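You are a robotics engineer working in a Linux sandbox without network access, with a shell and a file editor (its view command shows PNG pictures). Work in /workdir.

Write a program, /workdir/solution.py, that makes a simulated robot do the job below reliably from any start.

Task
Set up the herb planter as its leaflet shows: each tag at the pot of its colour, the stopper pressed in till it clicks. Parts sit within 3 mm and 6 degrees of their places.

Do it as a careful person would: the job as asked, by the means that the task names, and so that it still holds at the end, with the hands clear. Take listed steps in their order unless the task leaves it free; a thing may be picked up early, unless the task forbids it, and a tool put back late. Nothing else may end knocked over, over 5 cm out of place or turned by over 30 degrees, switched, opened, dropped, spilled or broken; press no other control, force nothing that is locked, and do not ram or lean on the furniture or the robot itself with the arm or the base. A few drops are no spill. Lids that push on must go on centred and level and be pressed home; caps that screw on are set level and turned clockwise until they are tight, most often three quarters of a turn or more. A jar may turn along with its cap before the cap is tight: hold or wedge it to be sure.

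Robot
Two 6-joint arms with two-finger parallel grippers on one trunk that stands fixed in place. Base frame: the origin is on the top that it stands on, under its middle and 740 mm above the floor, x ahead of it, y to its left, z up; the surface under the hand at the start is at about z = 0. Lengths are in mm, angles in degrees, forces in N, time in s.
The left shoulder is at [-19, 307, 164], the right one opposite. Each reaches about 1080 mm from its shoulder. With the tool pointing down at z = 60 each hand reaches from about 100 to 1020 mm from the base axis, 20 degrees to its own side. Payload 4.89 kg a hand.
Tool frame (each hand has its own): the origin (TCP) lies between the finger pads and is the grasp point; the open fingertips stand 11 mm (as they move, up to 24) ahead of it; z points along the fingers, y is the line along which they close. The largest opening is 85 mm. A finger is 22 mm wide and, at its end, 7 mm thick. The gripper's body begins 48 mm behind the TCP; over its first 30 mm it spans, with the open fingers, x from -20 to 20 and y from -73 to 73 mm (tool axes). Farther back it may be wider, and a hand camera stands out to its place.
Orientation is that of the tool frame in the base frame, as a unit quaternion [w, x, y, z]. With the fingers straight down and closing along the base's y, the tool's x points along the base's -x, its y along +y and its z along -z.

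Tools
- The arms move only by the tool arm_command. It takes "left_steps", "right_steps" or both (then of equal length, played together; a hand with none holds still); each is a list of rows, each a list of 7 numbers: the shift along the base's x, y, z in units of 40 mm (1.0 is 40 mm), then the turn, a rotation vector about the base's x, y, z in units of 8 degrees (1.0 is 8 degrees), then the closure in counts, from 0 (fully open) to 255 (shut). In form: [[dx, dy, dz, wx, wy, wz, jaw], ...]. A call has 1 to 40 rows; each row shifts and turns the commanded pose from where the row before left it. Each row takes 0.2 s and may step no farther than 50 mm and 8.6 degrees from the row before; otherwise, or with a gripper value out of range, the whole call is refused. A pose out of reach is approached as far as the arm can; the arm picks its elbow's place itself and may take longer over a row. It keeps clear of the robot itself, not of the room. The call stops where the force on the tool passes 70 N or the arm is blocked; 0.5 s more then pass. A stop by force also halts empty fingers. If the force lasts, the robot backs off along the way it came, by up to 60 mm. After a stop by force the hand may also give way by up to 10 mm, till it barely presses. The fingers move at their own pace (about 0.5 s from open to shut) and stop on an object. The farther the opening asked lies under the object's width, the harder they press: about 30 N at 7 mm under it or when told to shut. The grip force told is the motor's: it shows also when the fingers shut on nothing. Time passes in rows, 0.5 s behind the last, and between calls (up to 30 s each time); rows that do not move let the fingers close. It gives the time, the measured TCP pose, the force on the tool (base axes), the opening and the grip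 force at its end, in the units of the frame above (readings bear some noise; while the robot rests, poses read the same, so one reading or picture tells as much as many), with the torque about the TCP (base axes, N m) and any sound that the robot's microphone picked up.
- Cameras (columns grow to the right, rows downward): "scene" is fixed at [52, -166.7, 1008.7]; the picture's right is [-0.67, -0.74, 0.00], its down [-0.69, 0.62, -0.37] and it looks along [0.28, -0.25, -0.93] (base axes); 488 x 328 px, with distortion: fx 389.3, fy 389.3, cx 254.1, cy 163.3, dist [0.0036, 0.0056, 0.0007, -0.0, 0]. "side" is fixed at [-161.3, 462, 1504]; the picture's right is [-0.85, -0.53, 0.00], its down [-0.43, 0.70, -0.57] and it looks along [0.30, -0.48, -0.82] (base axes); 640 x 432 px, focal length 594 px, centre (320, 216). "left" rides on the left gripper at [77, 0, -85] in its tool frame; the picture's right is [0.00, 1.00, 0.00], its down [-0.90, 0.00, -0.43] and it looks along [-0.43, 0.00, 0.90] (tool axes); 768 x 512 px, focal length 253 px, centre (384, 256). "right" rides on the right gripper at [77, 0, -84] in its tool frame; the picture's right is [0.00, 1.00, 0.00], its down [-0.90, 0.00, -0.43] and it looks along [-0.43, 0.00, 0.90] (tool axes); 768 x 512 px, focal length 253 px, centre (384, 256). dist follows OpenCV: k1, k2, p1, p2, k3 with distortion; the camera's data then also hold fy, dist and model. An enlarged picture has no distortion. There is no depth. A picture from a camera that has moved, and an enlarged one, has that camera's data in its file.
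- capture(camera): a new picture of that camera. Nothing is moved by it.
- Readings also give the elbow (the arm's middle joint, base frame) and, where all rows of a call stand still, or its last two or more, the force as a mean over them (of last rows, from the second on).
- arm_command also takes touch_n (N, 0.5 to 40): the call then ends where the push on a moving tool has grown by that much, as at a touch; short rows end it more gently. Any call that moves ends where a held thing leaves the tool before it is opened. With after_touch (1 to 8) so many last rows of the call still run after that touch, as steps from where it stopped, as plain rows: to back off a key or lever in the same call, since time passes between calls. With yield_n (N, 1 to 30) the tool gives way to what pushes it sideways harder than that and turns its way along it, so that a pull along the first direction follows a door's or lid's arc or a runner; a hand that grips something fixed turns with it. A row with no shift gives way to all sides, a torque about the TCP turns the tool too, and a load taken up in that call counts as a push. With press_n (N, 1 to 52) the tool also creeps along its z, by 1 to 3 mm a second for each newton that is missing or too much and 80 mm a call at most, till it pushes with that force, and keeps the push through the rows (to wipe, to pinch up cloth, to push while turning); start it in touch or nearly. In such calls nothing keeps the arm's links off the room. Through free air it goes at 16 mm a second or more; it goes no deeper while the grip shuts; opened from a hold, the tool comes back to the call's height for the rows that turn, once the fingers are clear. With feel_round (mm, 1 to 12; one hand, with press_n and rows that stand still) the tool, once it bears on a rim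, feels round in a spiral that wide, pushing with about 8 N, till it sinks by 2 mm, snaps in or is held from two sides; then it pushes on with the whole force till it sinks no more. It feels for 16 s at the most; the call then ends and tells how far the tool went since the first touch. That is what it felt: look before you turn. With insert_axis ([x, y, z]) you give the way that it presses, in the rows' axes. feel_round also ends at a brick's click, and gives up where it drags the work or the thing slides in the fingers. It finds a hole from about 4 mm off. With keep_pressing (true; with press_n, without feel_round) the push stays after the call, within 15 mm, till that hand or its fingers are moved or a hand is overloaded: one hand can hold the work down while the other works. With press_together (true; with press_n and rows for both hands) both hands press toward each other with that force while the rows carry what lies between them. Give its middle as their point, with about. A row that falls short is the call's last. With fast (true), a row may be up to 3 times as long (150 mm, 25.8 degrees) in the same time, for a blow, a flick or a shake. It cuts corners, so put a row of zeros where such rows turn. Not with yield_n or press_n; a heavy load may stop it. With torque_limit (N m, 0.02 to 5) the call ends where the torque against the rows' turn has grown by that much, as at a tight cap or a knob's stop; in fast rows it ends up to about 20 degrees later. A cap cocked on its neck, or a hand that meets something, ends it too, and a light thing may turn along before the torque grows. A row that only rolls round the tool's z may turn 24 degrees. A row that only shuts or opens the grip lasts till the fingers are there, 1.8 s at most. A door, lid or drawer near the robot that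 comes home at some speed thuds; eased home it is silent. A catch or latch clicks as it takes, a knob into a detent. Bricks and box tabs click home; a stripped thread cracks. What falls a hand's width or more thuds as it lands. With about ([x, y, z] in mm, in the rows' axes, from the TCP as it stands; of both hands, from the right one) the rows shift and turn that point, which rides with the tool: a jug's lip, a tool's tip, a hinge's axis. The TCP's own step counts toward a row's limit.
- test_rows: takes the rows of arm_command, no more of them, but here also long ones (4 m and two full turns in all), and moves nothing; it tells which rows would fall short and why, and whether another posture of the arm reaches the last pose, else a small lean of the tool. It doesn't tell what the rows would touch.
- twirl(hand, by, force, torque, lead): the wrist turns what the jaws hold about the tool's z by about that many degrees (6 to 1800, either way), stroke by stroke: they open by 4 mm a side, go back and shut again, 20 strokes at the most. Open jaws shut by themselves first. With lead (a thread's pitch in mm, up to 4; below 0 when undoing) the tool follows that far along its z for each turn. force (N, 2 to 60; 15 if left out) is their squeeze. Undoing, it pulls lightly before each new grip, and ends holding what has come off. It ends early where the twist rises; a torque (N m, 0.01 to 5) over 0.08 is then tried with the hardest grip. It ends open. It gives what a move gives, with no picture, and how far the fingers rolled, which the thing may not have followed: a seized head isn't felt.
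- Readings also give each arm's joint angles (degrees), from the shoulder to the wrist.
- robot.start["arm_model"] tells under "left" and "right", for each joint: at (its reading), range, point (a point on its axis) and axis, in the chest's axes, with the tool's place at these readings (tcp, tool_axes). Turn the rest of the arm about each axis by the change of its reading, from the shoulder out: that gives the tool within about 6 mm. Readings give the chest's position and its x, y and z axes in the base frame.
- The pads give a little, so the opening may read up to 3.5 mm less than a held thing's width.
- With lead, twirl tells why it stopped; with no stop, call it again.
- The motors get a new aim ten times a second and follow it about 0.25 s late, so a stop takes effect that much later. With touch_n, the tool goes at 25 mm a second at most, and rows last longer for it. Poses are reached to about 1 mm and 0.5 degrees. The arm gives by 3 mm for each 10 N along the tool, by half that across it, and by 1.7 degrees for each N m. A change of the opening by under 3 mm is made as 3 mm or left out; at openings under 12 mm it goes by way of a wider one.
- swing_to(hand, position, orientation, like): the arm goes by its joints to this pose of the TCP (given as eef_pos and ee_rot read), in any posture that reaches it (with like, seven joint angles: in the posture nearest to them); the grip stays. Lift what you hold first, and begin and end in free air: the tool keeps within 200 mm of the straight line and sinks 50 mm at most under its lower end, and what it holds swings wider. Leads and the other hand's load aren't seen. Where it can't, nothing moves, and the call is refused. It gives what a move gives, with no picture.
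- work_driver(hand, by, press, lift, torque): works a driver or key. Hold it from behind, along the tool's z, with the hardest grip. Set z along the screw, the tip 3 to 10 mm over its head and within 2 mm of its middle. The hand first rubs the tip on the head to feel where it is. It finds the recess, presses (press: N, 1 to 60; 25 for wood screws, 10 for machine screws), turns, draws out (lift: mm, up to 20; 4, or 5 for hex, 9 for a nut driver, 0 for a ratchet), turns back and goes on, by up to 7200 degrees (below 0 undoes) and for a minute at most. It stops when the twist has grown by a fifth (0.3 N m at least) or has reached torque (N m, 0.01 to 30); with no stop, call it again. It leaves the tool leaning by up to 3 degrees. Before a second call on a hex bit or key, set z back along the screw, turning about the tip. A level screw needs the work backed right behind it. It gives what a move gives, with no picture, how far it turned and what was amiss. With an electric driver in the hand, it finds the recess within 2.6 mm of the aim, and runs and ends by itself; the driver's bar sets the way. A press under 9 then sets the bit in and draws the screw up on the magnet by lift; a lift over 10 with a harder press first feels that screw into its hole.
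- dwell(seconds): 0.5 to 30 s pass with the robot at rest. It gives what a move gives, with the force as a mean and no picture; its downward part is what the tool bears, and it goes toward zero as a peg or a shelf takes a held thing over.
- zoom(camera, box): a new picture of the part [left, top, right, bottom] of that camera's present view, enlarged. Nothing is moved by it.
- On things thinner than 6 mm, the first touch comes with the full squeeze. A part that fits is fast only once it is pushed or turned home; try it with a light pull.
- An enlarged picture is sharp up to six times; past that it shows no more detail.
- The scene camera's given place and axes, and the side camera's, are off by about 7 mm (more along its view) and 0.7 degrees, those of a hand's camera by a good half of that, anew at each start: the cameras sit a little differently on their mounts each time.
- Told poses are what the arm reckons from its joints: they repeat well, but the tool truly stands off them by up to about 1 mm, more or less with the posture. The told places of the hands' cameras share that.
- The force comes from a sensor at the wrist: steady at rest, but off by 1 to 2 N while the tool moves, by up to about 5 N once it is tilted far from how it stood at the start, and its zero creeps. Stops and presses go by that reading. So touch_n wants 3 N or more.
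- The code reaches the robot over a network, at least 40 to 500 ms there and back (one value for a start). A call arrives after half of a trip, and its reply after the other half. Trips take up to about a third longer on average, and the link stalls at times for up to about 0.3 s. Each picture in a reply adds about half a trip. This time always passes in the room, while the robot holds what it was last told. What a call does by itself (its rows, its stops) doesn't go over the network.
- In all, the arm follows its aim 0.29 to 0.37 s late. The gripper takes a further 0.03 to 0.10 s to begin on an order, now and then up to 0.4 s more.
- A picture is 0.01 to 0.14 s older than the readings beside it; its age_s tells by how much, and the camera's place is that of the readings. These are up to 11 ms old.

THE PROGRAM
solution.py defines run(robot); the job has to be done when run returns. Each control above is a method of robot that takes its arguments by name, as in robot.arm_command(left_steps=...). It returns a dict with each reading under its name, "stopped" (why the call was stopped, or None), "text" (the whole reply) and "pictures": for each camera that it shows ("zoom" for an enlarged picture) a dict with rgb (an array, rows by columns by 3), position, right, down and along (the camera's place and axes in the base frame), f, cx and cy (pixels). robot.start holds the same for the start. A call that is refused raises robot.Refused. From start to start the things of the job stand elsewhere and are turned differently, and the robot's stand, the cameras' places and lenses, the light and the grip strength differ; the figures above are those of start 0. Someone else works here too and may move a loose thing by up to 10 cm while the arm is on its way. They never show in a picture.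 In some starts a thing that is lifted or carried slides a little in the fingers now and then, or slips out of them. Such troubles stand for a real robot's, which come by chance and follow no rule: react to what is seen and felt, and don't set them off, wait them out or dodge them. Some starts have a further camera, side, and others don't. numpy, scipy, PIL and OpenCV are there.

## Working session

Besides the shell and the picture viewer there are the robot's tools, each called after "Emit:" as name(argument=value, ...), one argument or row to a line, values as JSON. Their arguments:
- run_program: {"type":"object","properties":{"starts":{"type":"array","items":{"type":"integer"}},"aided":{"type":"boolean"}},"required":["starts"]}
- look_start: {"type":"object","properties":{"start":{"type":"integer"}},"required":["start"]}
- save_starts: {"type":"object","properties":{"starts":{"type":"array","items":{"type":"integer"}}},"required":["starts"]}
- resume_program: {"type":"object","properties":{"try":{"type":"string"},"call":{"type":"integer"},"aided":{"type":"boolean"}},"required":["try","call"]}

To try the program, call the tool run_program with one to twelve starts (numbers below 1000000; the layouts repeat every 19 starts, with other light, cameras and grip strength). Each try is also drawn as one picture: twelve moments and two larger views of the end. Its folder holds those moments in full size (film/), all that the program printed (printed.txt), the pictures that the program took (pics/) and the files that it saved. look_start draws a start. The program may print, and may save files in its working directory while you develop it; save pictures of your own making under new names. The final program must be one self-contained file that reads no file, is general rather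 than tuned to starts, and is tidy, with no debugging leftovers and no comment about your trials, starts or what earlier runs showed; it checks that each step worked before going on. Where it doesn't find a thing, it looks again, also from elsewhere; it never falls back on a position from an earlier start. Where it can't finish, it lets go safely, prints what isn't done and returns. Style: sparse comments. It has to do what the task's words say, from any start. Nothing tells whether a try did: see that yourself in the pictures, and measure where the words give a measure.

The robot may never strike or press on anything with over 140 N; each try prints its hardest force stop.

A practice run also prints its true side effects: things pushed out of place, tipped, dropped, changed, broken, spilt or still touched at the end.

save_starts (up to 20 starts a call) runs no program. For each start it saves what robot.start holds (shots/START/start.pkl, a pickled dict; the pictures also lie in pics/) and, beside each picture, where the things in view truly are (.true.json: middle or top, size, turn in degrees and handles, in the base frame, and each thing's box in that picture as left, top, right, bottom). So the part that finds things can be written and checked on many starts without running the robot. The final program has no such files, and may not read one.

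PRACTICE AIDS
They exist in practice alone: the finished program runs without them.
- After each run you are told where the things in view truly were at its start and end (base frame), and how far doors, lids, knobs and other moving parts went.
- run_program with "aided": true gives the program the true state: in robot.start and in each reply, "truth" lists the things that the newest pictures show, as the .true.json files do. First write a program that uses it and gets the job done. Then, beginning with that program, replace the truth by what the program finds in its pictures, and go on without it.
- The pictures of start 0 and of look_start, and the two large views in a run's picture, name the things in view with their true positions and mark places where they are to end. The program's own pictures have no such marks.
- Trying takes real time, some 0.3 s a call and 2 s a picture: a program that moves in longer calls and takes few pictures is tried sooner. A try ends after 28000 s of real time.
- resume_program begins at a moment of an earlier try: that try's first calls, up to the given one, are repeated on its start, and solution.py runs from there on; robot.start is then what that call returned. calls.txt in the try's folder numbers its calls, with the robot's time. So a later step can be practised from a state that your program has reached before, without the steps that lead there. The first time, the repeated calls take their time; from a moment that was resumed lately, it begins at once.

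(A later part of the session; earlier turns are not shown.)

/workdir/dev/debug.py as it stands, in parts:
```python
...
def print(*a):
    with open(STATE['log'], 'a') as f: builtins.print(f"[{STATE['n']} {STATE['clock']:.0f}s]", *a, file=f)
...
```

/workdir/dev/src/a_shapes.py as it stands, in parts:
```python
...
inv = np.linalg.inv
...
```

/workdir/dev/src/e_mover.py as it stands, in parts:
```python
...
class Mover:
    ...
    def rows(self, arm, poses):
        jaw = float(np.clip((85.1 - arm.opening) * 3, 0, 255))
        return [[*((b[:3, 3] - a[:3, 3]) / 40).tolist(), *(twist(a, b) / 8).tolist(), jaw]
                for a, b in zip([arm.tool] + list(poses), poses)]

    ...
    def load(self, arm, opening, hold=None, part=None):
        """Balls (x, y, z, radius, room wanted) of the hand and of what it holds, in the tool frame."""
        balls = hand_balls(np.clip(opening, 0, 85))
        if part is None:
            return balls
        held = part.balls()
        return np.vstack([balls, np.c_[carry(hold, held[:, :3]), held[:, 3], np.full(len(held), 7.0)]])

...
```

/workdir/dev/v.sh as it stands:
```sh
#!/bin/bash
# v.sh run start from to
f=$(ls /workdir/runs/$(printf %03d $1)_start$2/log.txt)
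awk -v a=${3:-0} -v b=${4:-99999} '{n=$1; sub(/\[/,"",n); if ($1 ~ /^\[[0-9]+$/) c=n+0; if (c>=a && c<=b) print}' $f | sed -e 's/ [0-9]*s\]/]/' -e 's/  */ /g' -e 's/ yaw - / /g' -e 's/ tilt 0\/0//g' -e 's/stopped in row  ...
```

```bash
cd /workdir && dev/v.sh 17 0 166 185;  dev/v.sh 17 40 18 111 | grep -v '^\[[0-9]*\] refresh .* 0.00'
```

```text
[166] refresh thyme tag 0.00 [237.1 -554.9 27. ] | err [0.1 1.1 0. ] yaw -0.5
[166] rival thyme tag 0.00 None 
[166] refresh holder 0.86 [270.6 -609.2 11.3] | err [0.6 0.8 -0.7] yaw 0.2
[166] rival basil tag 0.04 [230.1 -630.7 27. ] | err [-7.9 -19.7 -0. ] yaw -31.2
[166] blocked thyme tag None 0.5
[169] identify thyme tag 0.26 [237.4 -554.8 27. ] | err [0.4 1.2 0. ] yaw 0.4
[169] PLAN thyme tag right cost 1.2 lean -0 w40 hand [0. 0. 54.1] spot None
[172] refresh thyme tag 0.28 [237.5 -554.7 27. ] | err [0.5 1.3 -0. ] yaw 0.1
[172] rival thyme tag 0.28 [237.5 -554.7 27. ] | err [0.5 1.3 -0. ] yaw 0.1
[172] refresh thyme tag 0.00 [237.5 -554.7 27. ] | err [0.5 1.3 0. ] yaw 0.4
[175] refresh thyme tag 0.05 [237.9 -554.3 27. ] | err [0.9 1.7 0. ] yaw 0.5
[175] rival thyme tag 0.05 [241.3 -535.2 27. ] | err [4.3 20.8 0. ] yaw -16.1
[175] refresh holder 0.77 [270.6 -609.2 11.3] | err [0.6 0.8 -0.7] yaw 0.2
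[175] blocked thyme tag None -0.5
[178] identify thyme tag 0.35 [237.9 -554.5 27. ] | err [0.9 1.5 -0. ] yaw 1.2
[178] PLAN thyme tag right cost 1.0 lean -0 w40 hand [0. 0. 54.1] spot None
[181] refresh thyme tag 0.23 [237.7 -554.5 27. ] | err [0.7 1.5 -0. ] yaw 0.2
[181] rival thyme tag 0.20 [237.9 -554.4 27. ] | err [0.9 1.6 -0. ] yaw -1.1
[181] refresh thyme tag 0.00 [237.8 -554.6 27. ] | err [0.8 1.4 -0. ] yaw 1.1
[184] refresh thyme tag 0.06 [237.8 -554.5 27. ] | err [0.8 1.5 -0. ] yaw 1.1
[184] rival thyme tag 0.06 [252.7 -538.8 25.1] | err [15.7 17.2 -1.9] yaw -68.0 tilt 90/0
[184] refresh holder 0.79 [270.6 -609.2 11.3] | err [0.6 0.8 -0.7] yaw 0.2
[184] blocked thyme tag None -0.9
[20] refresh deck 0.65 [192.1 -171.8 8.3] | err [1.1 1.2 -0.7] yaw 0.4
[23] refresh deck 0.58 [192.1 -172. 8.4] | err [1.1 1. -0.6] yaw 0.4
[24] closed deck 20.8
[27] held deck [0.81, 0.69] [-0.2 0.8 -0.3 -0.1 -0.2 -0. ] | err [0.2 -0. -0.6] yaw -0.4 
[27] refresh tank 0.68 [433.9 -159.6 34.4] | err [0.9 0.4 0.4] yaw 0.1
[29] held deck [0.95, 0.8] [-0.1 0.2 -0.1 0. 0. -0.1] | err [1.2 0.7 -0.8] yaw 0.1 
[31] lowered deck -0.1 [0. -1. 0.3]
[34] check deck [0.95, 0.85] [0.1 -0.5 -0.2 0.1 -0.1 0. ] 0.67 | err [0.5 1.4 -0.7] yaw 0.1 | err [1.1 0.5 0.5] yaw 0.1
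[34] PLAN stopper left cost 5.2 lean 30 w24 hand [0. 3.8 41. ] spot None
[41] calibrated deck left [-1.2 1.4 0.7 0.2 -0.3 0.5]
[44] refresh stopper 0.67 [396.3 -474.1 12. ] | err [0.3 -0.1 0. ]
[47] refresh stopper 0.63 [396.7 -474.2 12. ] | err [0.7 -0.2 -0. ]
[48] closed stopper 22.4
[51] held stopper [0.68, 0.54] [0.1 0. -0. 0. -0. 0. ] | err [0.4 0. -0.3] tilt 0/1 
[51] refresh deck 0.36 [433. -160.6 69.5] | err [-0. 0.4 -0.5] yaw 0.2
[53] held stopper [0.84, 0.69] [0.1 0.2 0. -0. -0. 0. ] | err [0.4 0.1 0.1] tilt 0/1 
[53] refresh deck 0.34 [433.4 -160.5 69.4] | err [0.4 0.5 -0.6] yaw 0.2
[53] rival deck 0.00 None 
[55] lowered stopper 1.2 [0.3 1.6 1.3]
[56] >> None ['heard: snap']
[56] pushed stopper -0.2 True
[58] Fitting the stopper: the left hand fell short: None
[58] PLAN stopper right cost 0.6 lean -0 w24 hand [0. 0. 38.6] spot None
[62] refresh stopper 0.69 [414. -266.1 80.8] | err [1. 0.9 -0.2] tilt 1/0
[65] refresh stopper 0.63 [413.9 -266. 80.9] | err [0.9 1. -0.1] tilt 1/0
[66] closed stopper 25.0
[69] held stopper [0.59, 0.71] [0.7 0.4 1.7 -1.9 0. -0. ] | err [-0.3 0.2 1. ] tilt 2/1 
[69] refresh deck 0.16 [433.8 -160.5 69.5] | err [0.8 -0.5 -30.5] yaw 0.1 tilt 0/1
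[69] rival deck 0.24 [438.7 -97.4 69.5] | err [5.7 62.6 -30.5] yaw -8.5 tilt 0/1
[71] held stopper [0.86, 0.69] [-0.1 0.2 -0. -0. -0. 0. ] | err [-0.6 1. 1.1] tilt 0/3 
[71] refresh deck 0.26 [435.5 -158.6 69.5] | err [2.5 3.4 -12.5] yaw 0.7 tilt 0/3
[71] rival deck 0.33 [441.5 -143.1 69.5] | err [8.5 18.9 -12.5] yaw -0.8 tilt 0/3
[73] lowered stopper 1.4 [-0.3 -0.1 0.3]
[74] pushed stopper 1.4 False
[79] pressed stopper 0.3 clock: 210.8
left_eef_pos: [348.1, 406.0, 573.4]
left_ee_rot: [0.003, -0.217, 0.976, 0.0]
left_contact_force: [-0.1, 0.3, -0.6]
left_ft_torque: [-0.04, -0.02, 0.01]
left_grip_width: 35.8
left_grasp_force: 0.0
left_joint angles: [-25.0, -20.1, 0.0, 70.1, 50.3, 89.9, 0.1]
left_elbow: [-69.9, 351.9, 563.0]
right_eef_pos: [414.6, -266.0, 117.7]
right_ee_rot: [0.0, -0.087, 0.996, 0.002]
right_contact_force: [-0.2, 0.0, 1.7]
right_ft_torque: [0.05, -0.05, 0.01]
right_grip_width: 0.0
right_grasp_force: 21.9
right_joint angles: [3.1, -7.9, 0.0, 133.0, 125.1, 89.8, -6.9]
right_elbow: [1.1, -416.0, 584.9]
right joints allow a turn about the tool's z of: [180.0, -160.0]
chest position: [-0.2, -0.1, 163.9]
chest axes: [[1.0, 0.0, 0.0], [0.0, 1.0, 0.0], [0.0, 0.0, 1.0]]
the force on the tool changed by as much as was asked
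[81] check stopper [0.91, 0.96] [-0.1 -0.7 1.3 -0. -0.1 -0.1] 0.72 | err [-0.1 0.3 1.4] | err [0.4 0.3 -0.4] yaw 0.1
[81] PLAN gauge tube left cost 1.2 lean 45 w22 hand [0. 13.6 70.3] spot None
[86] refresh gauge tube 0.29 [334.1 -549.5 31. ] | err [0.1 0.5 0. ]
[86] rival gauge tube 0.30 [331.6 -553.6 31. ] | err [-2.4 -3.6 0. ]
[89] refresh gauge tube 0.11 [334.5 -548.7 31. ] | err [0.5 1.3 -0. ]
[89] rival gauge tube 0.20 [220.4 -471.9 31. ] | err [-113.6 78.1 0. ]
[90] closed gauge tube 22.1
[93] held gauge tube [0.76, 0.68] [-0.1 -0.1 0.1 0. -0. 0. ] | err [0.5 0.5 -0.4] tilt 0/1 
[93] rival deck 0.17 [478.1 -236.4 69.5] | err [44.1 -76.4 -0.5] yaw 57.3
[95] identify deck 0.68 [434.2 -159.8 69.5] | err [0.2 0.2 -0.5] yaw 0.2
[97] held gauge tube [0.78, 0.73] [0.1 0.1 -0. 0. -0.1 0. ] | err [0.2 0.8 -0. ] tilt 0/1 
[97] rival deck 0.16 [484.9 -236.2 69.5] | err [50.9 -76.2 -0.5] yaw 53.6
[99] identify deck 0.68 [434.4 -159.8 69.5] | err [0.4 0.2 -0.5] yaw 0.2
[101] held gauge tube [0.76, 0.72] [-0. 0.1 -0.1 0. -0. 0. ] | err [0.6 0.6 -0.4] 
[101] rival deck 0.17 [478.5 -236.8 69.5] | err [44.5 -76.8 -0.5] yaw 57.3
[103] identify deck 0.68 [434.3 -160.1 69.5] | err [0.3 -0.1 -0.5] yaw 0.2
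[105] held gauge tube [0.79, 0.73] [0.1 -0. 0.1 0.1 -0.1 0. ] | err [1. 1.2 -0.5] tilt 0/1 
[105] rival deck 0.16 [484.5 -236.9 69.5] | err [50.5 -76.9 -0.5] yaw 53.5
[105] Fitting the gauge tube: the deck does not stay where it was seen
[111] identify deck 0.07 [433.9 -288.1 69.5] | err [-0.1 -128.1 -0.5] yaw -2.9
[111] identify gauge tube 0.39 [335.3 -549.7 31. ] | err [1.3 0.3 -0. ]
[111] CRASH Traceback (most recent call last):
 File "solution.py", line 1598, in run
 try: job.run()
 ~~~~~~~^^
 File "solution.py", line 1517, in run
 self.install(part)
 ~~~~~~~~~~~~^^^^^^
 File "solution.py", line 1505, in install
 self.bring(part)
 ~~~~~~~~~~^^^^^^
 File "solution.py", line 1472, in bring
 plan = self.take(part)
 File "solution.py", line 1327, in take
 plan = self.choose(part)
 File "solution.py", line 1272, in choose
 plan = self.plan_fitting(part)
 File "solution.py", line 1248, in plan_fitting
 seat = self.seat(part)
 File "solution.py", line 1211, in seat
 return self.tank.pose @ DECK_ON_TANK if part is self.deck else self.deck.pose @ part.seat
 ~~~~~~~~~~~~~~~^~~~~~~~~~~
ValueError: matmul: Input operand 0 does not have enough dimensions (has 0, gufunc core with signature (n?,k),(k,m?)->(n?,m?) requires 1)

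[111] cpu 59
```

```bash
cd /workdir && cat > dev/pic.py <<'EOF'
import sys,glob,cv2,numpy as np
# pic.py run:start:call ...
ims=[]
for a in sys.argv[1:]:
    r,s,n=a.split(':');f=glob.glob(f'/workdir/runs/{int(r):03d}_start{s}/pics/{int(n):03d}_*.png')[0]
    im=cv2.imread(f);im=np.clip(im*(110/np.percentile(im,80)),0,255).astype(np.uint8) if np.percentile(im,80)<110 else im
    cv2.putText(im,a,(5,20),0,.7,(0,255,255),2);ims.append(cv2.resize(im,(600,400),interpolation=cv2.INTER_AREA))
n=min(3,len(ims)) if len(ims)!=4 else 2
ims+=[ims[0]*0]*(-len(ims)%n)
cv2.imwrite('/tmp/p.png',np.vstack([np.hstack(ims[i:i+n]) for i in range(0,len(ims),n)]))
EOF
python dev/pic.py 17:0:163 17:0:166 17:0:126 17:40:89 17:40:93 17:40:53; dev/v.sh 17 41 34 110 | grep -v '^\[[0-9]*\] refresh .* 0.00' | head -50;  dev/v.sh 17 41 250 280 | grep -v '^\[[0-9]*\] refresh .* 0.00'
```

```text
[34] lowered deck -0.2 [-0.2 0. -0.9]
[37] check deck [0.97, 0.87] [-0.3 0.4 -0.2 0.1 0. 0.3] 0.67 | err [0.1 1.1 -0.8] yaw 0.4 | err [-0.3 0.8 0.4] yaw 0.1
[37] PLAN stopper left cost 3.0 lean 45 w24 hand [0. 12.1 35.7] spot None
[44] calibrated deck left [-1.7 0.3 2.7 -0. -0.4 -0.1]
[47] refresh stopper 0.63 [366.1 -551.9 11.9] | err [1.1 1.1 -0.1]
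[50] rival stopper 0.19 [321.9 -468.8 34.9] | err [-43.1 84.2 22.9]
[50] refresh holder 0.89 [341. -422.1 11.4] | err [0. 0.9 -0.6] yaw -0.1
[50] blocked stopper None 0.2
[53] identify stopper 0.58 [365.2 -552.4 12. ] | err [0.2 0.6 -0. ]
[53] PLAN stopper left cost 2.0 lean 45 w24 hand [0. 12.1 35.7] spot None
[56] refresh stopper 0.64 [366. -551.9 12. ] | err [1. 1.1 -0. ]
[59] rival stopper 0.19 [308.9 -482.1 34.9] | err [-56.1 70.9 22.9] tilt 180/0
[59] refresh holder 0.80 [341. -422.1 11.4] | err [0. 0.9 -0.6] yaw -0.1
[59] blocked stopper None -0.0
[62] identify stopper 0.58 [365.5 -552. 12. ] | err [0.5 1. -0. ]
[62] PLAN stopper left cost 2.0 lean 45 w24 hand [0. 12.1 35.7] spot None
[65] refresh stopper 0.64 [365.8 -552.2 12. ] | err [0.8 0.8 -0. ]
[68] rival stopper 0.21 [310.4 -481.2 34.9] | err [-54.6 71.8 22.9] tilt 180/0
[68] refresh holder 0.90 [341. -422.1 11.4] | err [0. 0.9 -0.6] yaw -0.1
[68] blocked stopper None -0.6
[71] identify stopper 0.58 [365.5 -552.1 12. ] | err [0.5 0.9 -0. ]
[71] PLAN stopper left cost 2.0 lean 45 w24 hand [0. 12.1 35.7] spot None
[74] refresh stopper 0.65 [366.1 -552.2 12. ] | err [1.1 0.8 -0. ]
[77] rival stopper 0.17 [312.5 -468.5 34.9] | err [-52.5 84.5 22.9] tilt 180/0
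[77] refresh holder 0.85 [341. -422.1 11.4] | err [0. 0.9 -0.6] yaw -0.1
[77] blocked stopper None 0.1
[80] identify stopper 0.57 [365.6 -552.2 12. ] | err [0.6 0.8 -0. ]
[80] PLAN stopper left cost 2.0 lean 45 w24 hand [0. 12.1 35.7] spot None
[83] refresh stopper 0.66 [365.6 -552.3 12. ] | err [0.6 0.7 -0. ]
[86] rival stopper 0.17 [311.9 -472.4 34.8] | err [-53.1 80.6 22.8]
[86] refresh holder 0.87 [341. -422.1 11.4] | err [0. 0.9 -0.6] yaw -0.1
[86] blocked stopper None -0.1
[87] Fitting the stopper: the fingers did not get around the stopper
[89] identify stopper 0.60 [365.8 -552.3 12. ] | err [0.8 0.7 -0. ]
[89] PLAN stopper left cost 2.4 lean 30 w24 hand [0. 3.8 41. ] spot None
[92] refresh stopper 0.70 [365.6 -552. 12. ] | err [0.6 1. -0. ]
[95] refresh stopper 0.69 [365.5 -551.4 11.9] | err [0.5 1.6 -0.1]
[96] closed stopper 22.8
[99] held stopper [0.34, 0.51] [-0.1 -3.6 -1.4 -0. -0. 0. ] | err [1.7 2.6 -1.4] tilt 0/2 
[99] refresh deck 0.28 [432.9 -158.9 69.3] | err [-0.1 1.1 -0.7] yaw 0.3
[99] rival deck 0.00 None 
[101] held stopper [0.72, 0.75] [0.5 1. 0.2 -0.4 0.1 0. ] | err [-0. 1.6 -1. ] tilt 0/2 
[101] refresh deck 0.22 [432.7 -159.1 69.2] | err [-0.3 0.9 -0.8] yaw 0.4
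[101] rival deck 0.00 None 
[103] lowered stopper 0.7 [1.4 1.3 1.3]
[104] >> None ['heard: snap']
[104] pushed stopper -0.9 True
[106] Fitting the stopper: the left hand fell short: None
[106] PLAN stopper right cost 0.6 lean -0 w24 hand [0. 0. 38.6] spot None
[110] refresh stopper 0.66 [412.8 -266.5 79.7] | err [-0.2 0.5 -1.3] tilt 1/0
[250] lowered basil tag 16.6 [0.6 0.2 0.7]
[251] >> it sank and bears again, or is held from two sides []
[251] felt basil tag -1.4 it sank and bears again, or is held from two sides
[254] check basil tag [0.72, 0.95] [-0.2 -0.2 -0.4 -0.1 0.2 -0.2] 0.52 | err [0.2 0.5 -1. ] yaw -0.0 | err [-0.4 -0.5 -1.2] yaw 0.1
[254] PLAN chive tag right cost 3.0 lean 30 w5 hand [-23.5 0. 54.2] spot None
[258] refresh chive tag 0.57 [305.6 -473.7 27. ] | err [-0.4 2.3 -0. ] yaw 0.1
[261] refresh chive tag 0.48 [306. -473.9 27. ] | err [0. 2.1 -0. ] yaw 0.1
[262] closed chive tag 4.8
[263] >> the held thing left the tool []
[263] Fitting the chive tag: what the hand held has slipped out
[267] identify chive tag 0.48 [306.3 -476.2 27. ] | err [0.3 0.8 -0. ] yaw -0.3
[267] PLAN chive tag right cost 3.0 lean 30 w5 hand [-23.5 0. 54.2] spot None
[270] refresh chive tag 0.59 [306.1 -473.9 27. ] | err [0.1 3.1 -0. ] yaw -0.1
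[273] refresh chive tag 0.52 [306.1 -472.8 27. ] | err [0.1 4.2 -0. ] yaw -0.4
[274] closed chive tag 4.8
[277] held chive tag [0.42, 0.53] [-1.1 0.5 -1.5 0. 0.4 -0. ] | err [-1. -1.5 1.8] yaw 0.1 tilt 0/2 
[277] refresh deck 0.01 [432.2 -160.8 68.8] | err [-0.8 0.2 -1.2] yaw 0.3
[277] rival deck 0.05 [394.5 -194.1 69.5] | err [-38.5 -33.1 -0.5] yaw -89.7
[279] identify deck 0.58 [432.2 -160.5 69.5] | err [-0.8 0.5 -0.5] yaw 0.2Traceback (most recent call last):
  File "/workdir/dev/pic.py", line 5, in <module>
    r,s,n=a.split(':');f=glob.glob(f'/workdir/runs/{int(r):03d}_start{s}/pics/{int(n):03d}_*.png')[0]
                         ~~~~~~~~~~~~~~~~~~~~~~~~~~~~~~~~~~~~~~~~~~~~~~~~~~~~~~~~~~~~~~~~~~~~~~~~~^^^
IndexError: list index out of range
```

View /tmp/p.png

```text
The path /tmp/p.png does not exist. Please provide a valid path.
```

```bash
cd /workdir && ls runs/017_start0/pics | grep png | tr '\n' ' ' | cut -c1-700; echo; grep -n capture runs/017_start0/calls.txt | head -12; ls runs/017_start0/pics | grep -c png;  grep -c capture runs/017_start0/calls.txt
```

```text
000_left.png 000_right.png 000_scene.png 000_side.png 004_right.png 005_left.png 009_right.png 012_right.png 014_right.png 017_right.png 019_right.png 022_right.png 026_right.png 030_right.png 035_right.png 038_right.png 044_right.png 048_right.png 051_right.png 061_right.png 065_right.png 069_right.png 074_right.png 076_right.png 089_right.png 092_right.png 094_right.png 098_right.png 101_right.png 106_right.png 108_right.png 114_right.png 117_right.png 120_right.png 125_right.png 127_right.png 133_right.png 136_right.png 140_right.png 144_right.png 146_right.png 152_right.png 155_right.png 159_right.png 163_right.png 165_right.png 171_right.png 174_right.png 178_right.png 182_right.png 184

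3:3 5.7 s capture
4:4 6.2 s capture
7:7 14.9 s capture
9:9 20.7 s capture
11:11 25.3 s capture
13:13 35.7 s capture
15:15 40.0 s capture
17:17 45.1 s capture
20:20 78.9 s capture
23:23 83.3 s capture
27:27 90.9 s capture
29:29 94.8 s capture
140
136
```

```bash
cd /workdir && cat > dev/pic.py <<'EOF'
import sys,glob,cv2,numpy as np,os
def picfile(r,s,n):
    d=f'/workdir/runs/{int(r):03d}_start{s}'
    caps=[int(l.split()[0]) for l in open(d+'/calls.txt') if 'capture' in l]
    fs=sorted((f for f in glob.glob(d+'/pics/*.png') if not os.path.basename(f).startswith('000_')),key=lambda f:int(os.path.basename(f).split('_')[0]))
    return fs[caps.index(int(n))]
if __name__=='__main__':
    ims=[]
    for a in sys.argv[1:]:
        im=cv2.imread(picfile(*a.split(':')));im=np.clip(im*(130/np.percentile(im,80)),0,255).astype(np.uint8) if np.percentile(im,80)<130 else im
        cv2.putText(im,a,(5,20),0,.7,(0,255,255),2);ims.append(cv2.resize(im,(600,400),interpolation=cv2.INTER_AREA) if len(sys.argv)>3 else im)
    n=min(3,len(ims)) if len(ims)!=4 else 2
    ims+=[ims[0]*0]*(-len(ims)%n)
    cv2.imwrite('/tmp/p.png',np.vstack([np.hstack(ims[i:i+n]) for i in range(0,len(ims),n)]))
EOF
python dev/pic.py 17:0:163 17:0:166 17:0:126 17:40:89 17:40:93 17:41:50 17:41:261 17:41:277 17:41:99
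```

```text
(no output)
```

View /tmp/p.png

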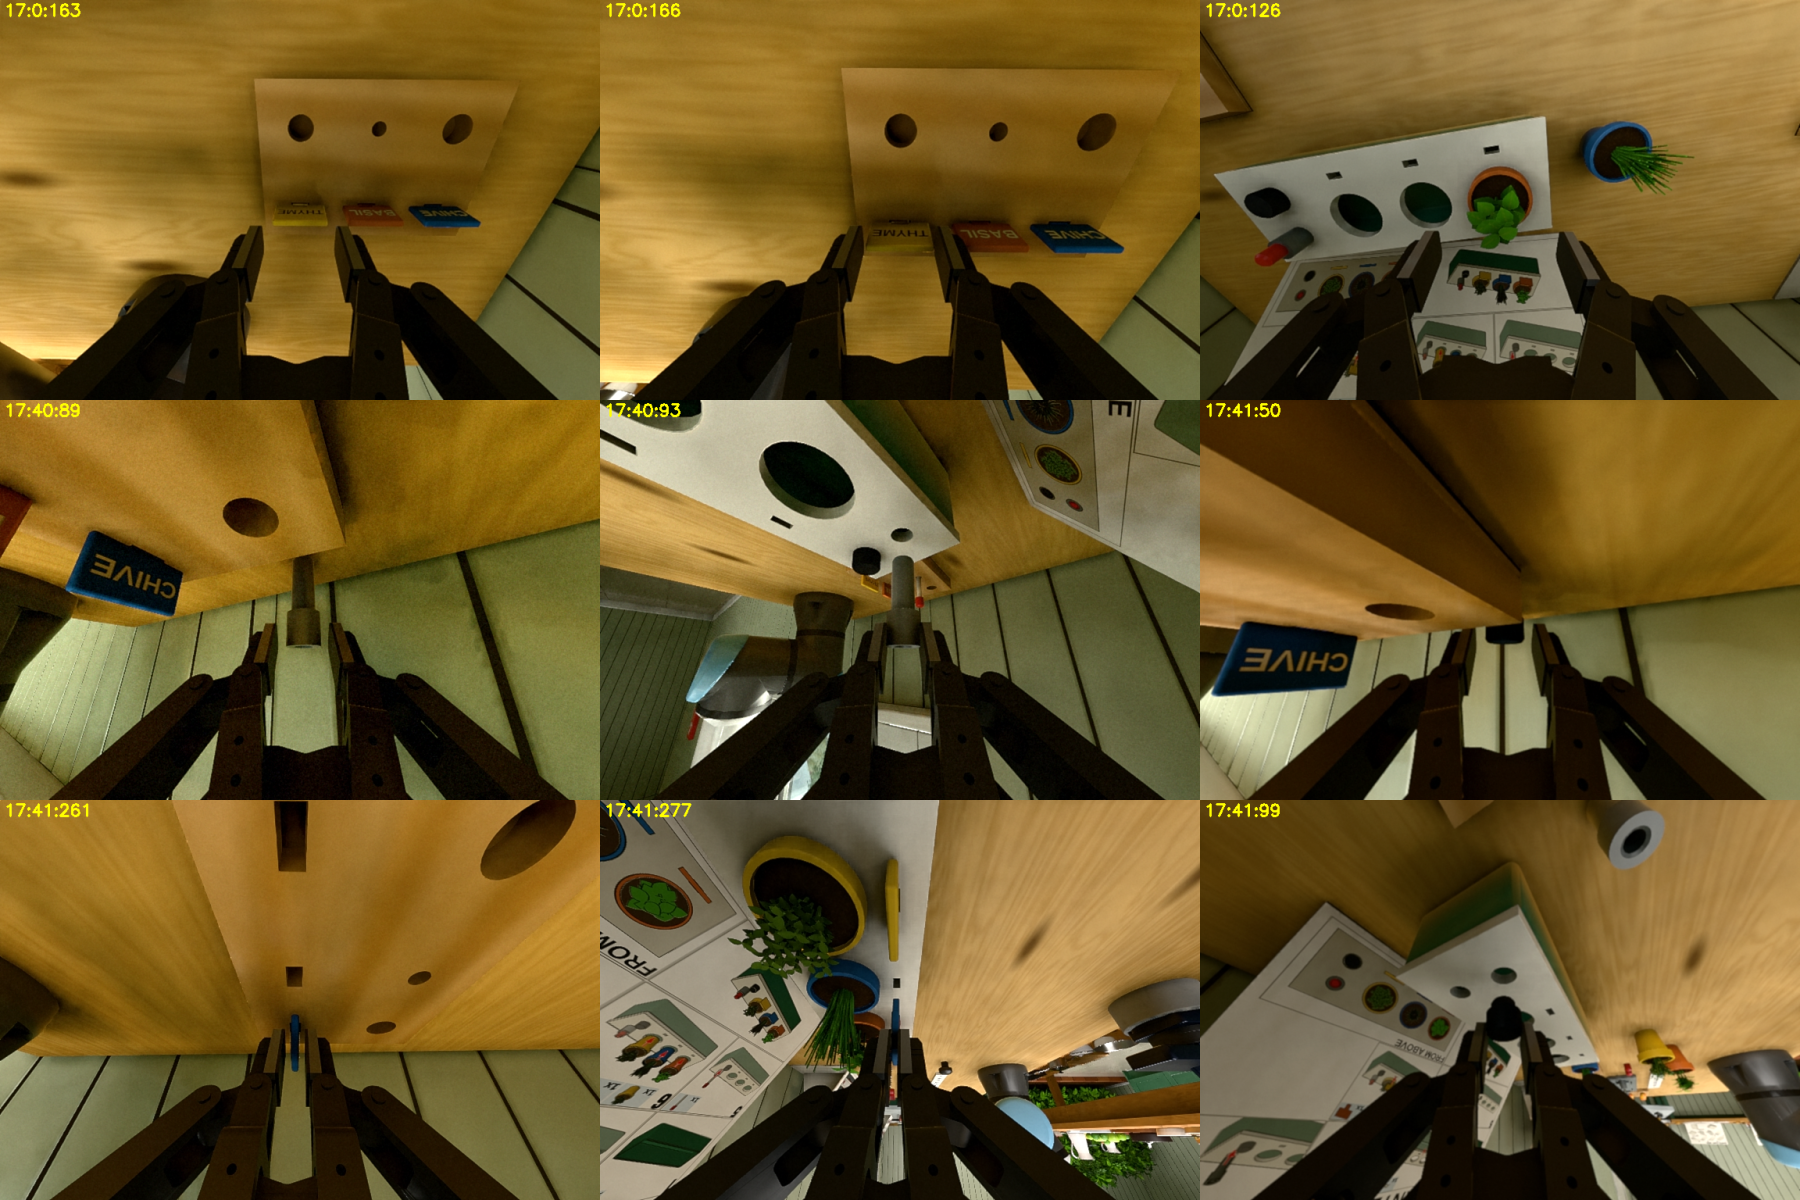

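```bash
cd /workdir && cat > dev/rec.py <<'EOF'
import sys,pickle,numpy as np
np.set_printoptions(suppress=True,precision=1,linewidth=200)
r,s,a,b=map(int,sys.argv[1:5])
D=pickle.load(open(f'/workdir/runs/{r:03d}_start{s}/rec.pkl','rb'));last=dict(D['start'])
for n,(name,k,q) in enumerate(D['rec'],1):
    if name!='arm_command' or isinstance(q,str):
        if a<=n<=b and name!='capture': print(n,name,q)
        continue
    h='left' if 'left_steps' in k else 'right';rows=np.array(k[h+'_steps'])
    if a<=n<=b:
        want=np.array(last[h+'_eef_pos'])+rows[:,:3].sum(0)*40
        print(n,h[0],len(rows),{x:y for x,y in k.items() if 'steps' not in x},'want',want,'got',np.array(q[h+'_eef_pos']),'F',np.array(q[h+'_contact_force']),'w',q[h+'_grip_width'],f"jaw {(255-rows[-1,6])/3:.0f}",(q['stopped'] or '')[:50],[l for l in q['text'].splitlines() if 'heard' in l] or '')
    last=q
EOF
python dev/rec.py 17 40 50 60; python dev/rec.py 17 0 41 43;python dev/rec.py 17 0 57 70; python dev/rec.py 17 41 258 266; python dev/rec.py 17 39 100 130
```

```text
50 l 18 {} want [ 411.2 -268.7  140.9] got [ 411.  -269.   141.5] F [0.1 0.7 0.2] w 22.4 jaw 10  
52 l 2 {} want [ 410.9 -269.4  125.7] got [ 411.2 -268.8  125.9] F [ 0.5  0.6 -0.3] w 24.0 jaw 10  
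54 l 2 {} want [ 411.3 -269.3  121.8] got [ 411.2 -270.3  121.8] F [ 0.2  1.  -0.1] w 24.0 jaw 10  
55 l 4 {'touch_n': 6} want [ 411.2 -270.3  105.8] got [ 411.1 -269.7  111. ] F [0.3 1.6 1.3] w 24.0 jaw 10 stopped in row 4 (left hand): the force on the too 
56 l 4 {'touch_n': 35} want [ 411.1 -269.7   95.8] got [ 411.  -269.2  109.6] F [-2.3 10.4 29.5] w 24.0 jaw 10  ['heard: snap']
57 l 3 {} want [ 411.  -269.2  109.6] got [ 410.9 -269.1  109.6] F [0.6 1.1 0. ] w 35.8 jaw 36  
58 l 4 {} want [ 410.9 -269.1  135.4] got [ 411.1 -269.7  121.6] F [ 0.1  0.7 -0.5] w 35.8 jaw 36  
59 l 38 {} want [347.5 406.2 573.2] got [348.1 405.9 573.5] F [-0.1  0.5 -0.7] w 35.8 jaw 36  
60 r 3 {} want [ 287.4 -244.   573.1] got [ 287.4 -244.   573.1] F [ 0.8 -0.5 -0.2] w 36.5 jaw 36  
41 r 3 {} want [ 425.2 -740.3   34.6] got [ 425.1 -740.3   34.6] F [ 2.6 -0.2  1.5] w 22.9 jaw 10  
42 r 4 {} want [ 425.1 -740.3   55.6] got [ 425.  -740.2   55.3] F [ 2.5 -0.6  0.4] w 22.9 jaw 10  
43 r 2 {} want [ 425.1 -740.3   55.6] got [ 425.  -740.2   55.2] F [ 2.6 -0.8  0.5] w 22.9 jaw 10  
57 r 15 {} want [ 421.4 -466.5  134.4] got [ 421.2 -467.   134.6] F [2.7 0.1 1.1] w 22.9 jaw 10  
59 r 2 {} want [ 422.3 -466.5  119.2] got [ 422.  -466.5  118.6] F [2.9 0.1 1.2] w 24.4 jaw 10  
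61 r 2 {} want [ 423.4 -467.3  115.4] got [ 424.2 -467.1  115.6] F [3.3 0.2 1.1] w 24.9 jaw 10  
62 r 5 {'touch_n': 6} want [ 424.2 -467.1   99.4] got [ 423.7 -467.   109.9] F [2.5 0.1 0.8] w 24.9 jaw 10 stopped in row 4 (right hand): the force on the to 
63 r 3 {'press_n': 10, 'feel_round': 4, 'insert_axis': [0, 0, -1]} want [ 423.7 -467.   109.9] got [ 419.8 -467.1  104.7] F [ 3.7 -7.5  8.2] w 24.9 jaw 10  
64 r 4 {'touch_n': 35} want [ 419.8 -467.1   89.4] got [ 420.  -467.1  102.9] F [ 4.1 -2.1  3.2] w 24.9 jaw 10 stopped in row 4 (right hand): the force on the to 
65 r 3 {} want [ 420.  -467.1  102.9] got [ 419.1 -465.2  102.2] F [ 3.5 -1.6  2.9] w 36.7 jaw 36  ['heard: snap']
66 r 5 {} want [ 419.1 -465.2  133.3] got [ 418.8 -465.1  133.2] F [ 3.2 -0.5  1.1] w 36.3 jaw 36  
67 r 3 {} want [ 418.8 -465.1  133.2] got [ 418.8 -465.1  133.1] F [ 3.2 -0.5  1. ] w 0.0 jaw 0  
68 r 11 {} want [ 414.2 -465.   141.9] got [ 413.9 -465.2  142.1] F [-0.2  0.2 -0.7] w 0.0 jaw 0  
69 r 11 {'touch_n': 38} want [ 413.9 -465.2  102.1] got [ 414.6 -465.5  116.7] F [ 0.4 -0.5  1.4] w 0.0 jaw 0 stopped in row 11 (right hand): the force on the t 
70 r 5 {} want [ 414.6 -465.5  156.7] got [ 413.9 -465.1  155.9] F [-0.7 -0.2 -0.6] w 0.0 jaw 0  
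259 r 3 {} want [ 306.8 -451.3   82.4] got [ 307.  -451.2   82.1] F [-0.8  0.5 -0.3] w 12.0 jaw 12  
260 r 6 {'touch_n': 6} want [ 307.  -451.2   59.2] got [ 307.1 -451.2   59.5] F [-0.8  0.6 -0.5] w 12.0 jaw 12  
262 r 3 {} want [ 307.1 -451.2   59.5] got [ 307.1 -451.3   59.5] F [-0.7  0.  -0.3] w 4.8 jaw 0  
263 r 5 {} want [ 307.1 -451.3   89.5] got [ 306.6 -451.2   89.5] F [-0.3  0.8 -1.1] w 0.0 jaw 0 stopped in row 5 (right hand): the held thing left 
264 r 3 {} want [ 306.6 -451.2   89.5] got [ 306.7 -451.3   89.5] F [-0.6  0.7 -1. ] w 12.0 jaw 12  
265 r 5 {} want [ 306.7 -451.3  122.5] got [ 306.4 -451.2  122. ] F [-0.6  0.7 -0.9] w 12.0 jaw 12  
266 r 12 {} want [ 306.4 -479.3  247.7] got [ 306.9 -479.4  248.3] F [-0.3  0.4 -0.7] w 12.0 jaw 12  
100 r 2 {} want [ 390.8 -110.1  147.8] got [ 390.9 -110.1  148.1] F [ 0.   1.2 -0.7] w 55.1 jaw 42  
101 r 13 {'touch_n': 6} want [ 390.9 -110.1   96.8] got [ 391.5 -109.7  101.2] F [ 0.4 -0.1 -1. ] w 55.1 jaw 42 stopped in row 13 (right hand): the force on the t 
102 r 3 {} want [ 391.5 -109.7  101.2] got [ 391.4 -109.7  101.1] F [ 0.3 -0.1 -0.5] w 69.9 jaw 70  
103 r 7 {} want [ 391.4 -109.7  160.9] got [ 390.5 -110.1  161.8] F [-0.1  1.2 -1.2] w 69.9 jaw 70  
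105 r 3 {} want [ 390.5 -110.1  161.8] got [ 390.4 -110.1  161.6] F [-0.1  1.2 -1.3] w 69.9 jaw 70  
106 r 11 {} want [423.2  38.7 148.1] got [424.1  38.9 148.3] F [-0.2  0.5 -0.9] w 69.9 jaw 70  
108 r 3 {} want [423.   38.9 138.1] got [422.6  38.7 137.8] F [ 0.2  0.6 -0.5] w 69.9 jaw 70  
109 r 18 {'touch_n': 6} want [422.6  38.7  66.6] got [422.9  39.   65.8] F [-0.4  0.1  0.3] w 69.9 jaw 70  
111 r 3 {} want [422.9  39.   65.8] got [422.9  39.   66.1] F [0.1 0.3 0.6] w 56.0 jaw 42  
112 r 7 {} want [422.9  39.  122.1] got [422.4  38.9 121.8] F [-0.2  0.6 -1.8] w 56.0 jaw 42  
113 r 16 {} want [ 391.2 -180.   166.3] got [ 391.  -180.   165.8] F [ 0.  -0.1 -1.6] w 56.0 jaw 42  
115 r 2 {} want [ 391.3 -179.7  151.3] got [ 391.7 -179.8  151.7] F [-0.6  0.8 -1. ] w 56.0 jaw 42  
117 r 2 {} want [ 391.4 -179.9  147.3] got [ 391.7 -179.7  147.4] F [-0.1  0.9 -0.8] w 56.0 jaw 42  
118 r 13 {'touch_n': 6} want [ 391.7 -179.7   96.3] got [ 392.  -179.4  100.1] F [-0.4  1.1 -0.2] w 56.0 jaw 42 stopped in row 13 (right hand): the force on the t 
119 r 3 {} want [ 392.  -179.4  100.1] got [ 392.1 -179.4  100.1] F [-0.6  1.5 -0.3] w 69.6 jaw 70  
120 r 10 {} want [ 392.1 -179.4  182.3] got [ 390.9 -179.6  181.9] F [-0.3  1.  -1.3] w 69.9 jaw 70  
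122 r 3 {} want [ 390.9 -179.6  181.9] got [ 390.9 -179.6  181.8] F [-0.4  0.9 -1.7] w 69.9 jaw 70  
123 r 18 {} want [197.7  23.8 122.1] got [198.4  24.1 122.1] F [-0.2  0.2 -0.9] w 69.6 jaw 70  
125 r 3 {} want [197.7  23.7 112.1] got [197.5  23.3 112. ] F [ 0.   0.5 -0.4] w 69.6 jaw 70  
126 r 12 {'touch_n': 6} want [197.5  23.3  66.6] got [197.1  23.2  66.4] F [-0.9  1.  -0.6] w 69.6 jaw 70  
128 r 2 {} want [197.8  24.   66.7] got [198.4  23.9  66.3] F [-0.7  1.2 -0.7] w 69.6 jaw 70  
129 r 3 {} want [198.4  23.9  66.3] got [198.2  24.1  67. ] F [0.  0.6 0.7] w 54.8 jaw 42  
130 r 7 {} want [198.2  24.1 123. ] got [198.2  23.5 122.7] F [ 0.2  1.1 -0.9] w 54.8 jaw 42  
```

```bash
cd /workdir && cat > /tmp/aim.py <<'EOF'
import pickle,numpy as np
from scipy.spatial.transform import Rotation as R
np.set_printoptions(suppress=True,precision=2,linewidth=200)
def rot(q): w,x,y,z=q; return R.from_quat([x,y,z,w])
for s in (39,41):
    D=pickle.load(open(f'/workdir/runs/017_start{s}/rec.pkl','rb'));last=dict(D['start'])
    aim={h:np.array(last[h+'_eef_pos']) for h in('left','right')};ar={h:rot(last[h+'_ee_rot']) for h in aim};A=[];B=[];C=[];stops=0;L=[]
    for n,(name,k,q) in enumerate(D['rec'],1):
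        if name!='arm_command': continue
        h='left' if 'left_steps' in k else 'right';rows=np.array(k[h+'_steps']);got=np.array(q[h+'_eef_pos'])
        aim[h]=aim[h]+rows[:,:3].sum(0)*40
        for r in rows: ar[h]=R.from_rotvec(r[3:6]*8,degrees=True)*ar[h]
        want=np.array(last[h+'_eef_pos'])+rows[:,:3].sum(0)*40
        if q['stopped'] or 'press_n' in k or k.get('touch_n',0)>30: aim[h]=got;ar[h]=rot(q[h+'_ee_rot']);stops+=1
        else:
            A.append(got-aim[h]);B.append(got-want);C.append((rot(q[h+'_ee_rot'])*ar[h].inv()).as_rotvec(degrees=True))
            if s==39 and n<64: print(n,h,got,got-aim[h],got-want,C[-1],stops)
        last=q
    print('aim',np.std(A,0),np.mean(A,0),np.abs(A).max(0),'meas',np.std(B,0),np.abs(B).max(0),np.std(C,0))
EOF
python /tmp/aim.py
```

```text
1 left [329.5 139.1 470.2] [-0.5 -0.9  0.2] [-0.5 -0.9  0.2] [0.   0.   0.11] 0
2 right [ 329.3 -280.8  470. ] [-0.9 -0.9  0. ] [-0.7 -0.8  0. ] [-0.11 -0.11  0.11] 0
5 left [348.3 406.7 573.2] [ 0.22 -0.59  0.16] [0.72 0.41 0.06] [-0.07  0.34  0.07] 0
6 right [326.1  51.3 314.9] [-0.62 -0.28 -0.44] [ 0.08  0.62 -0.44] [ 0.26 -0.18 -0.14] 0
8 right [ 360.6 -502.2  315.6] [-0.85 -0.42 -0.18] [-0.23 -0.14  0.26] [-0.09  0.24 -0.16] 0
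10 right [ 161.8 -285.9  283.8] [-0.72 -1.1   0.01] [ 0.13 -0.68  0.19] [ 0.07 -0.17 -0.08] 0
12 right [ 207.1 -140.8  157. ] [-0.62 -0.73  0.23] [0.1  0.37 0.22] [-0.06 -0.03 -0.11] 0
14 right [ 123.6 -136.3  144.3] [-0.37 -0.01 -0.36] [ 0.24  0.72 -0.59] [-0.22 -0.   -0.03] 0
16 right [ 183.9 -172.8  144.6] [-0.68  0.13 -0.68] [-0.31  0.13 -0.31] [0.14 0.06 0.07] 0
18 right [ 183.9 -172.9  144.5] [-0.68  0.03 -0.78] [ 0.  -0.1 -0.1] [0.14 0.06 0.07] 0
19 right [ 131.  -145.    59.6] [-0.24 -0.37 -0.31] [ 0.45 -0.4   0.47] [ 0.25  0.19 -0.34] 0
21 right [ 130.  -144.2   48.4] [-0.6  -0.41 -0.77] [-0.36 -0.03 -0.46] [ 0.01  0.02 -0.25] 0
22 right [ 130.  -144.    34.7] [-0.6  -0.21  0.06] [0.   0.2  0.84] [ 0.01  0.02 -0.25] 0
24 right [ 130.  -144.    34.8] [-0.6  -0.21  0.16] [0.  0.  0.1] [ 0.01 -0.14 -0.25] 0
25 right [ 129.9 -144.2   53.6] [-0.7  -0.41 -0.04] [-0.1 -0.2 -0.2] [ 0.01  0.02 -0.25] 0
26 right [ 483.  -214.   224.8] [ 0.01 -0.32 -0.19] [ 0.7   0.09 -0.15] [ 0.01 -0.03  0.12] 0
28 right [ 391.6 -214.1  110.2] [-0.7  -0.45  0.09] [-0.71 -0.13  0.28] [-0.23  0.04  0.12] 0
30 right [ 392.4 -213.4  105.5] [-0.88 -0.15 -0.64] [-0.18  0.3  -0.74] [ 0.07 -0.01  0.19] 0
32 right [ 392.6 -214.    99.1] [0.  0.1 0. ] [0.  0.1 0. ] [-0.46  0.12 -0.46] 1
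33 right [ 392.5 -213.9  123.8] [-0.1  0.2 -0.3] [-0.1  0.1 -0.3] [-0.46  0.12 -0.46] 1
35 right [ 392.4 -213.9  123.7] [-0.2  0.2 -0.4] [-0.1  0.  -0.1] [-0.46  0.12 -0.46] 1
36 right [ 465.2 -524.4   66.6] [ 0.32  0.71 -0.17] [0.52 0.51 0.23] [ 0.34 -0.05 -0.34] 1
38 right [ 464.6 -524.3   56.2] [ 0.03  1.02 -0.3 ] [-0.29  0.32 -0.12] [ 0.34 -0.11 -0.12] 1
39 right [ 464.8 -524.2   37.1] [0.23 1.12 0.01] [0.2  0.1  0.31] [ 0.43  0.02 -0.14] 1
41 right [ 464.9 -524.2   37.5] [0.33 1.12 0.41] [0.1 0.  0.4] [ 0.34 -0.11 -0.12] 1
42 right [ 464.6 -524.5   57.9] [ 0.03  0.82 -0.19] [-0.3 -0.3 -0.6] [ 0.34 -0.11 -0.12] 1
43 right [ 372.6 -315.   138. ] [0.   0.62 0.15] [-0.03 -0.2   0.34] [ 0.36  0.13 -0.23] 1
45 right [ 373.8 -314.   124.3] [-0.13  0.89  0.01] [-0.14  0.27 -0.14] [ 0.46  0.01 -0.47] 1
47 right [ 373.6 -313.9  120.3] [-0.27  1.06 -0.  ] [-0.14  0.17 -0.02] [ 0.6  -0.08 -0.75] 1
51 right [ 372.  -313.7  105.9] [-0.1  0.   0. ] [-0.1  0.   0. ] [ 0.01 -0.11  0.  ] 4
52 right [ 371.8 -313.7  133.4] [-0.3   0.    0.12] [-0.2   0.    0.12] [ 0.02 -0.23  0.  ] 4
54 right [ 371.7 -313.7  133.3] [-0.4   0.    0.02] [-0.1  0.  -0.1] [ 0.02 -0.23  0.  ] 4
55 right [ 242.8 -388.9  104.5] [-0.25 -0.15 -0.11] [ 0.15 -0.15 -0.13] [ 0.48 -0.32 -0.1 ] 4
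57 right [ 242.1 -388.    94.3] [-0.49  0.42 -0.43] [-0.23  0.57 -0.32] [ 0.28 -0.04 -0.18] 4
58 right [ 242.1 -388.    74.4] [-0.49  0.42 -0.02] [0.   0.   0.41] [ 0.28 -0.04 -0.18] 4
60 right [ 242.1 -387.9   74.6] [-0.49  0.52  0.18] [0.  0.1 0.2] [ 0.28 -0.04 -0.18] 4
61 right [ 241.6 -388.1  126.6] [-0.99  0.32  0.18] [-0.5 -0.2  0. ] [ 0.28 -0.04 -0.18] 4
62 right [ 401.1 -312.4  174.7] [-0.3   0.48  0.39] [0.68 0.15 0.21] [ 0.27  0.13 -0.1 ] 4
aim [0.38 0.45 3.29] [-0.36 -0.07  0.85] [ 1.2   1.12 14.14] meas [0.36 0.35 0.87] [1.2  1.08 7.56] [0.2 0.2 0.2]
aim [0.43 0.39 3.31] [-0.23 -0.26 -1.18] [ 1.22  1.53 14.02] meas [0.33 0.3  1.02] [ 0.91  1.   13.4 ] [0.15 0.23 0.17]
```

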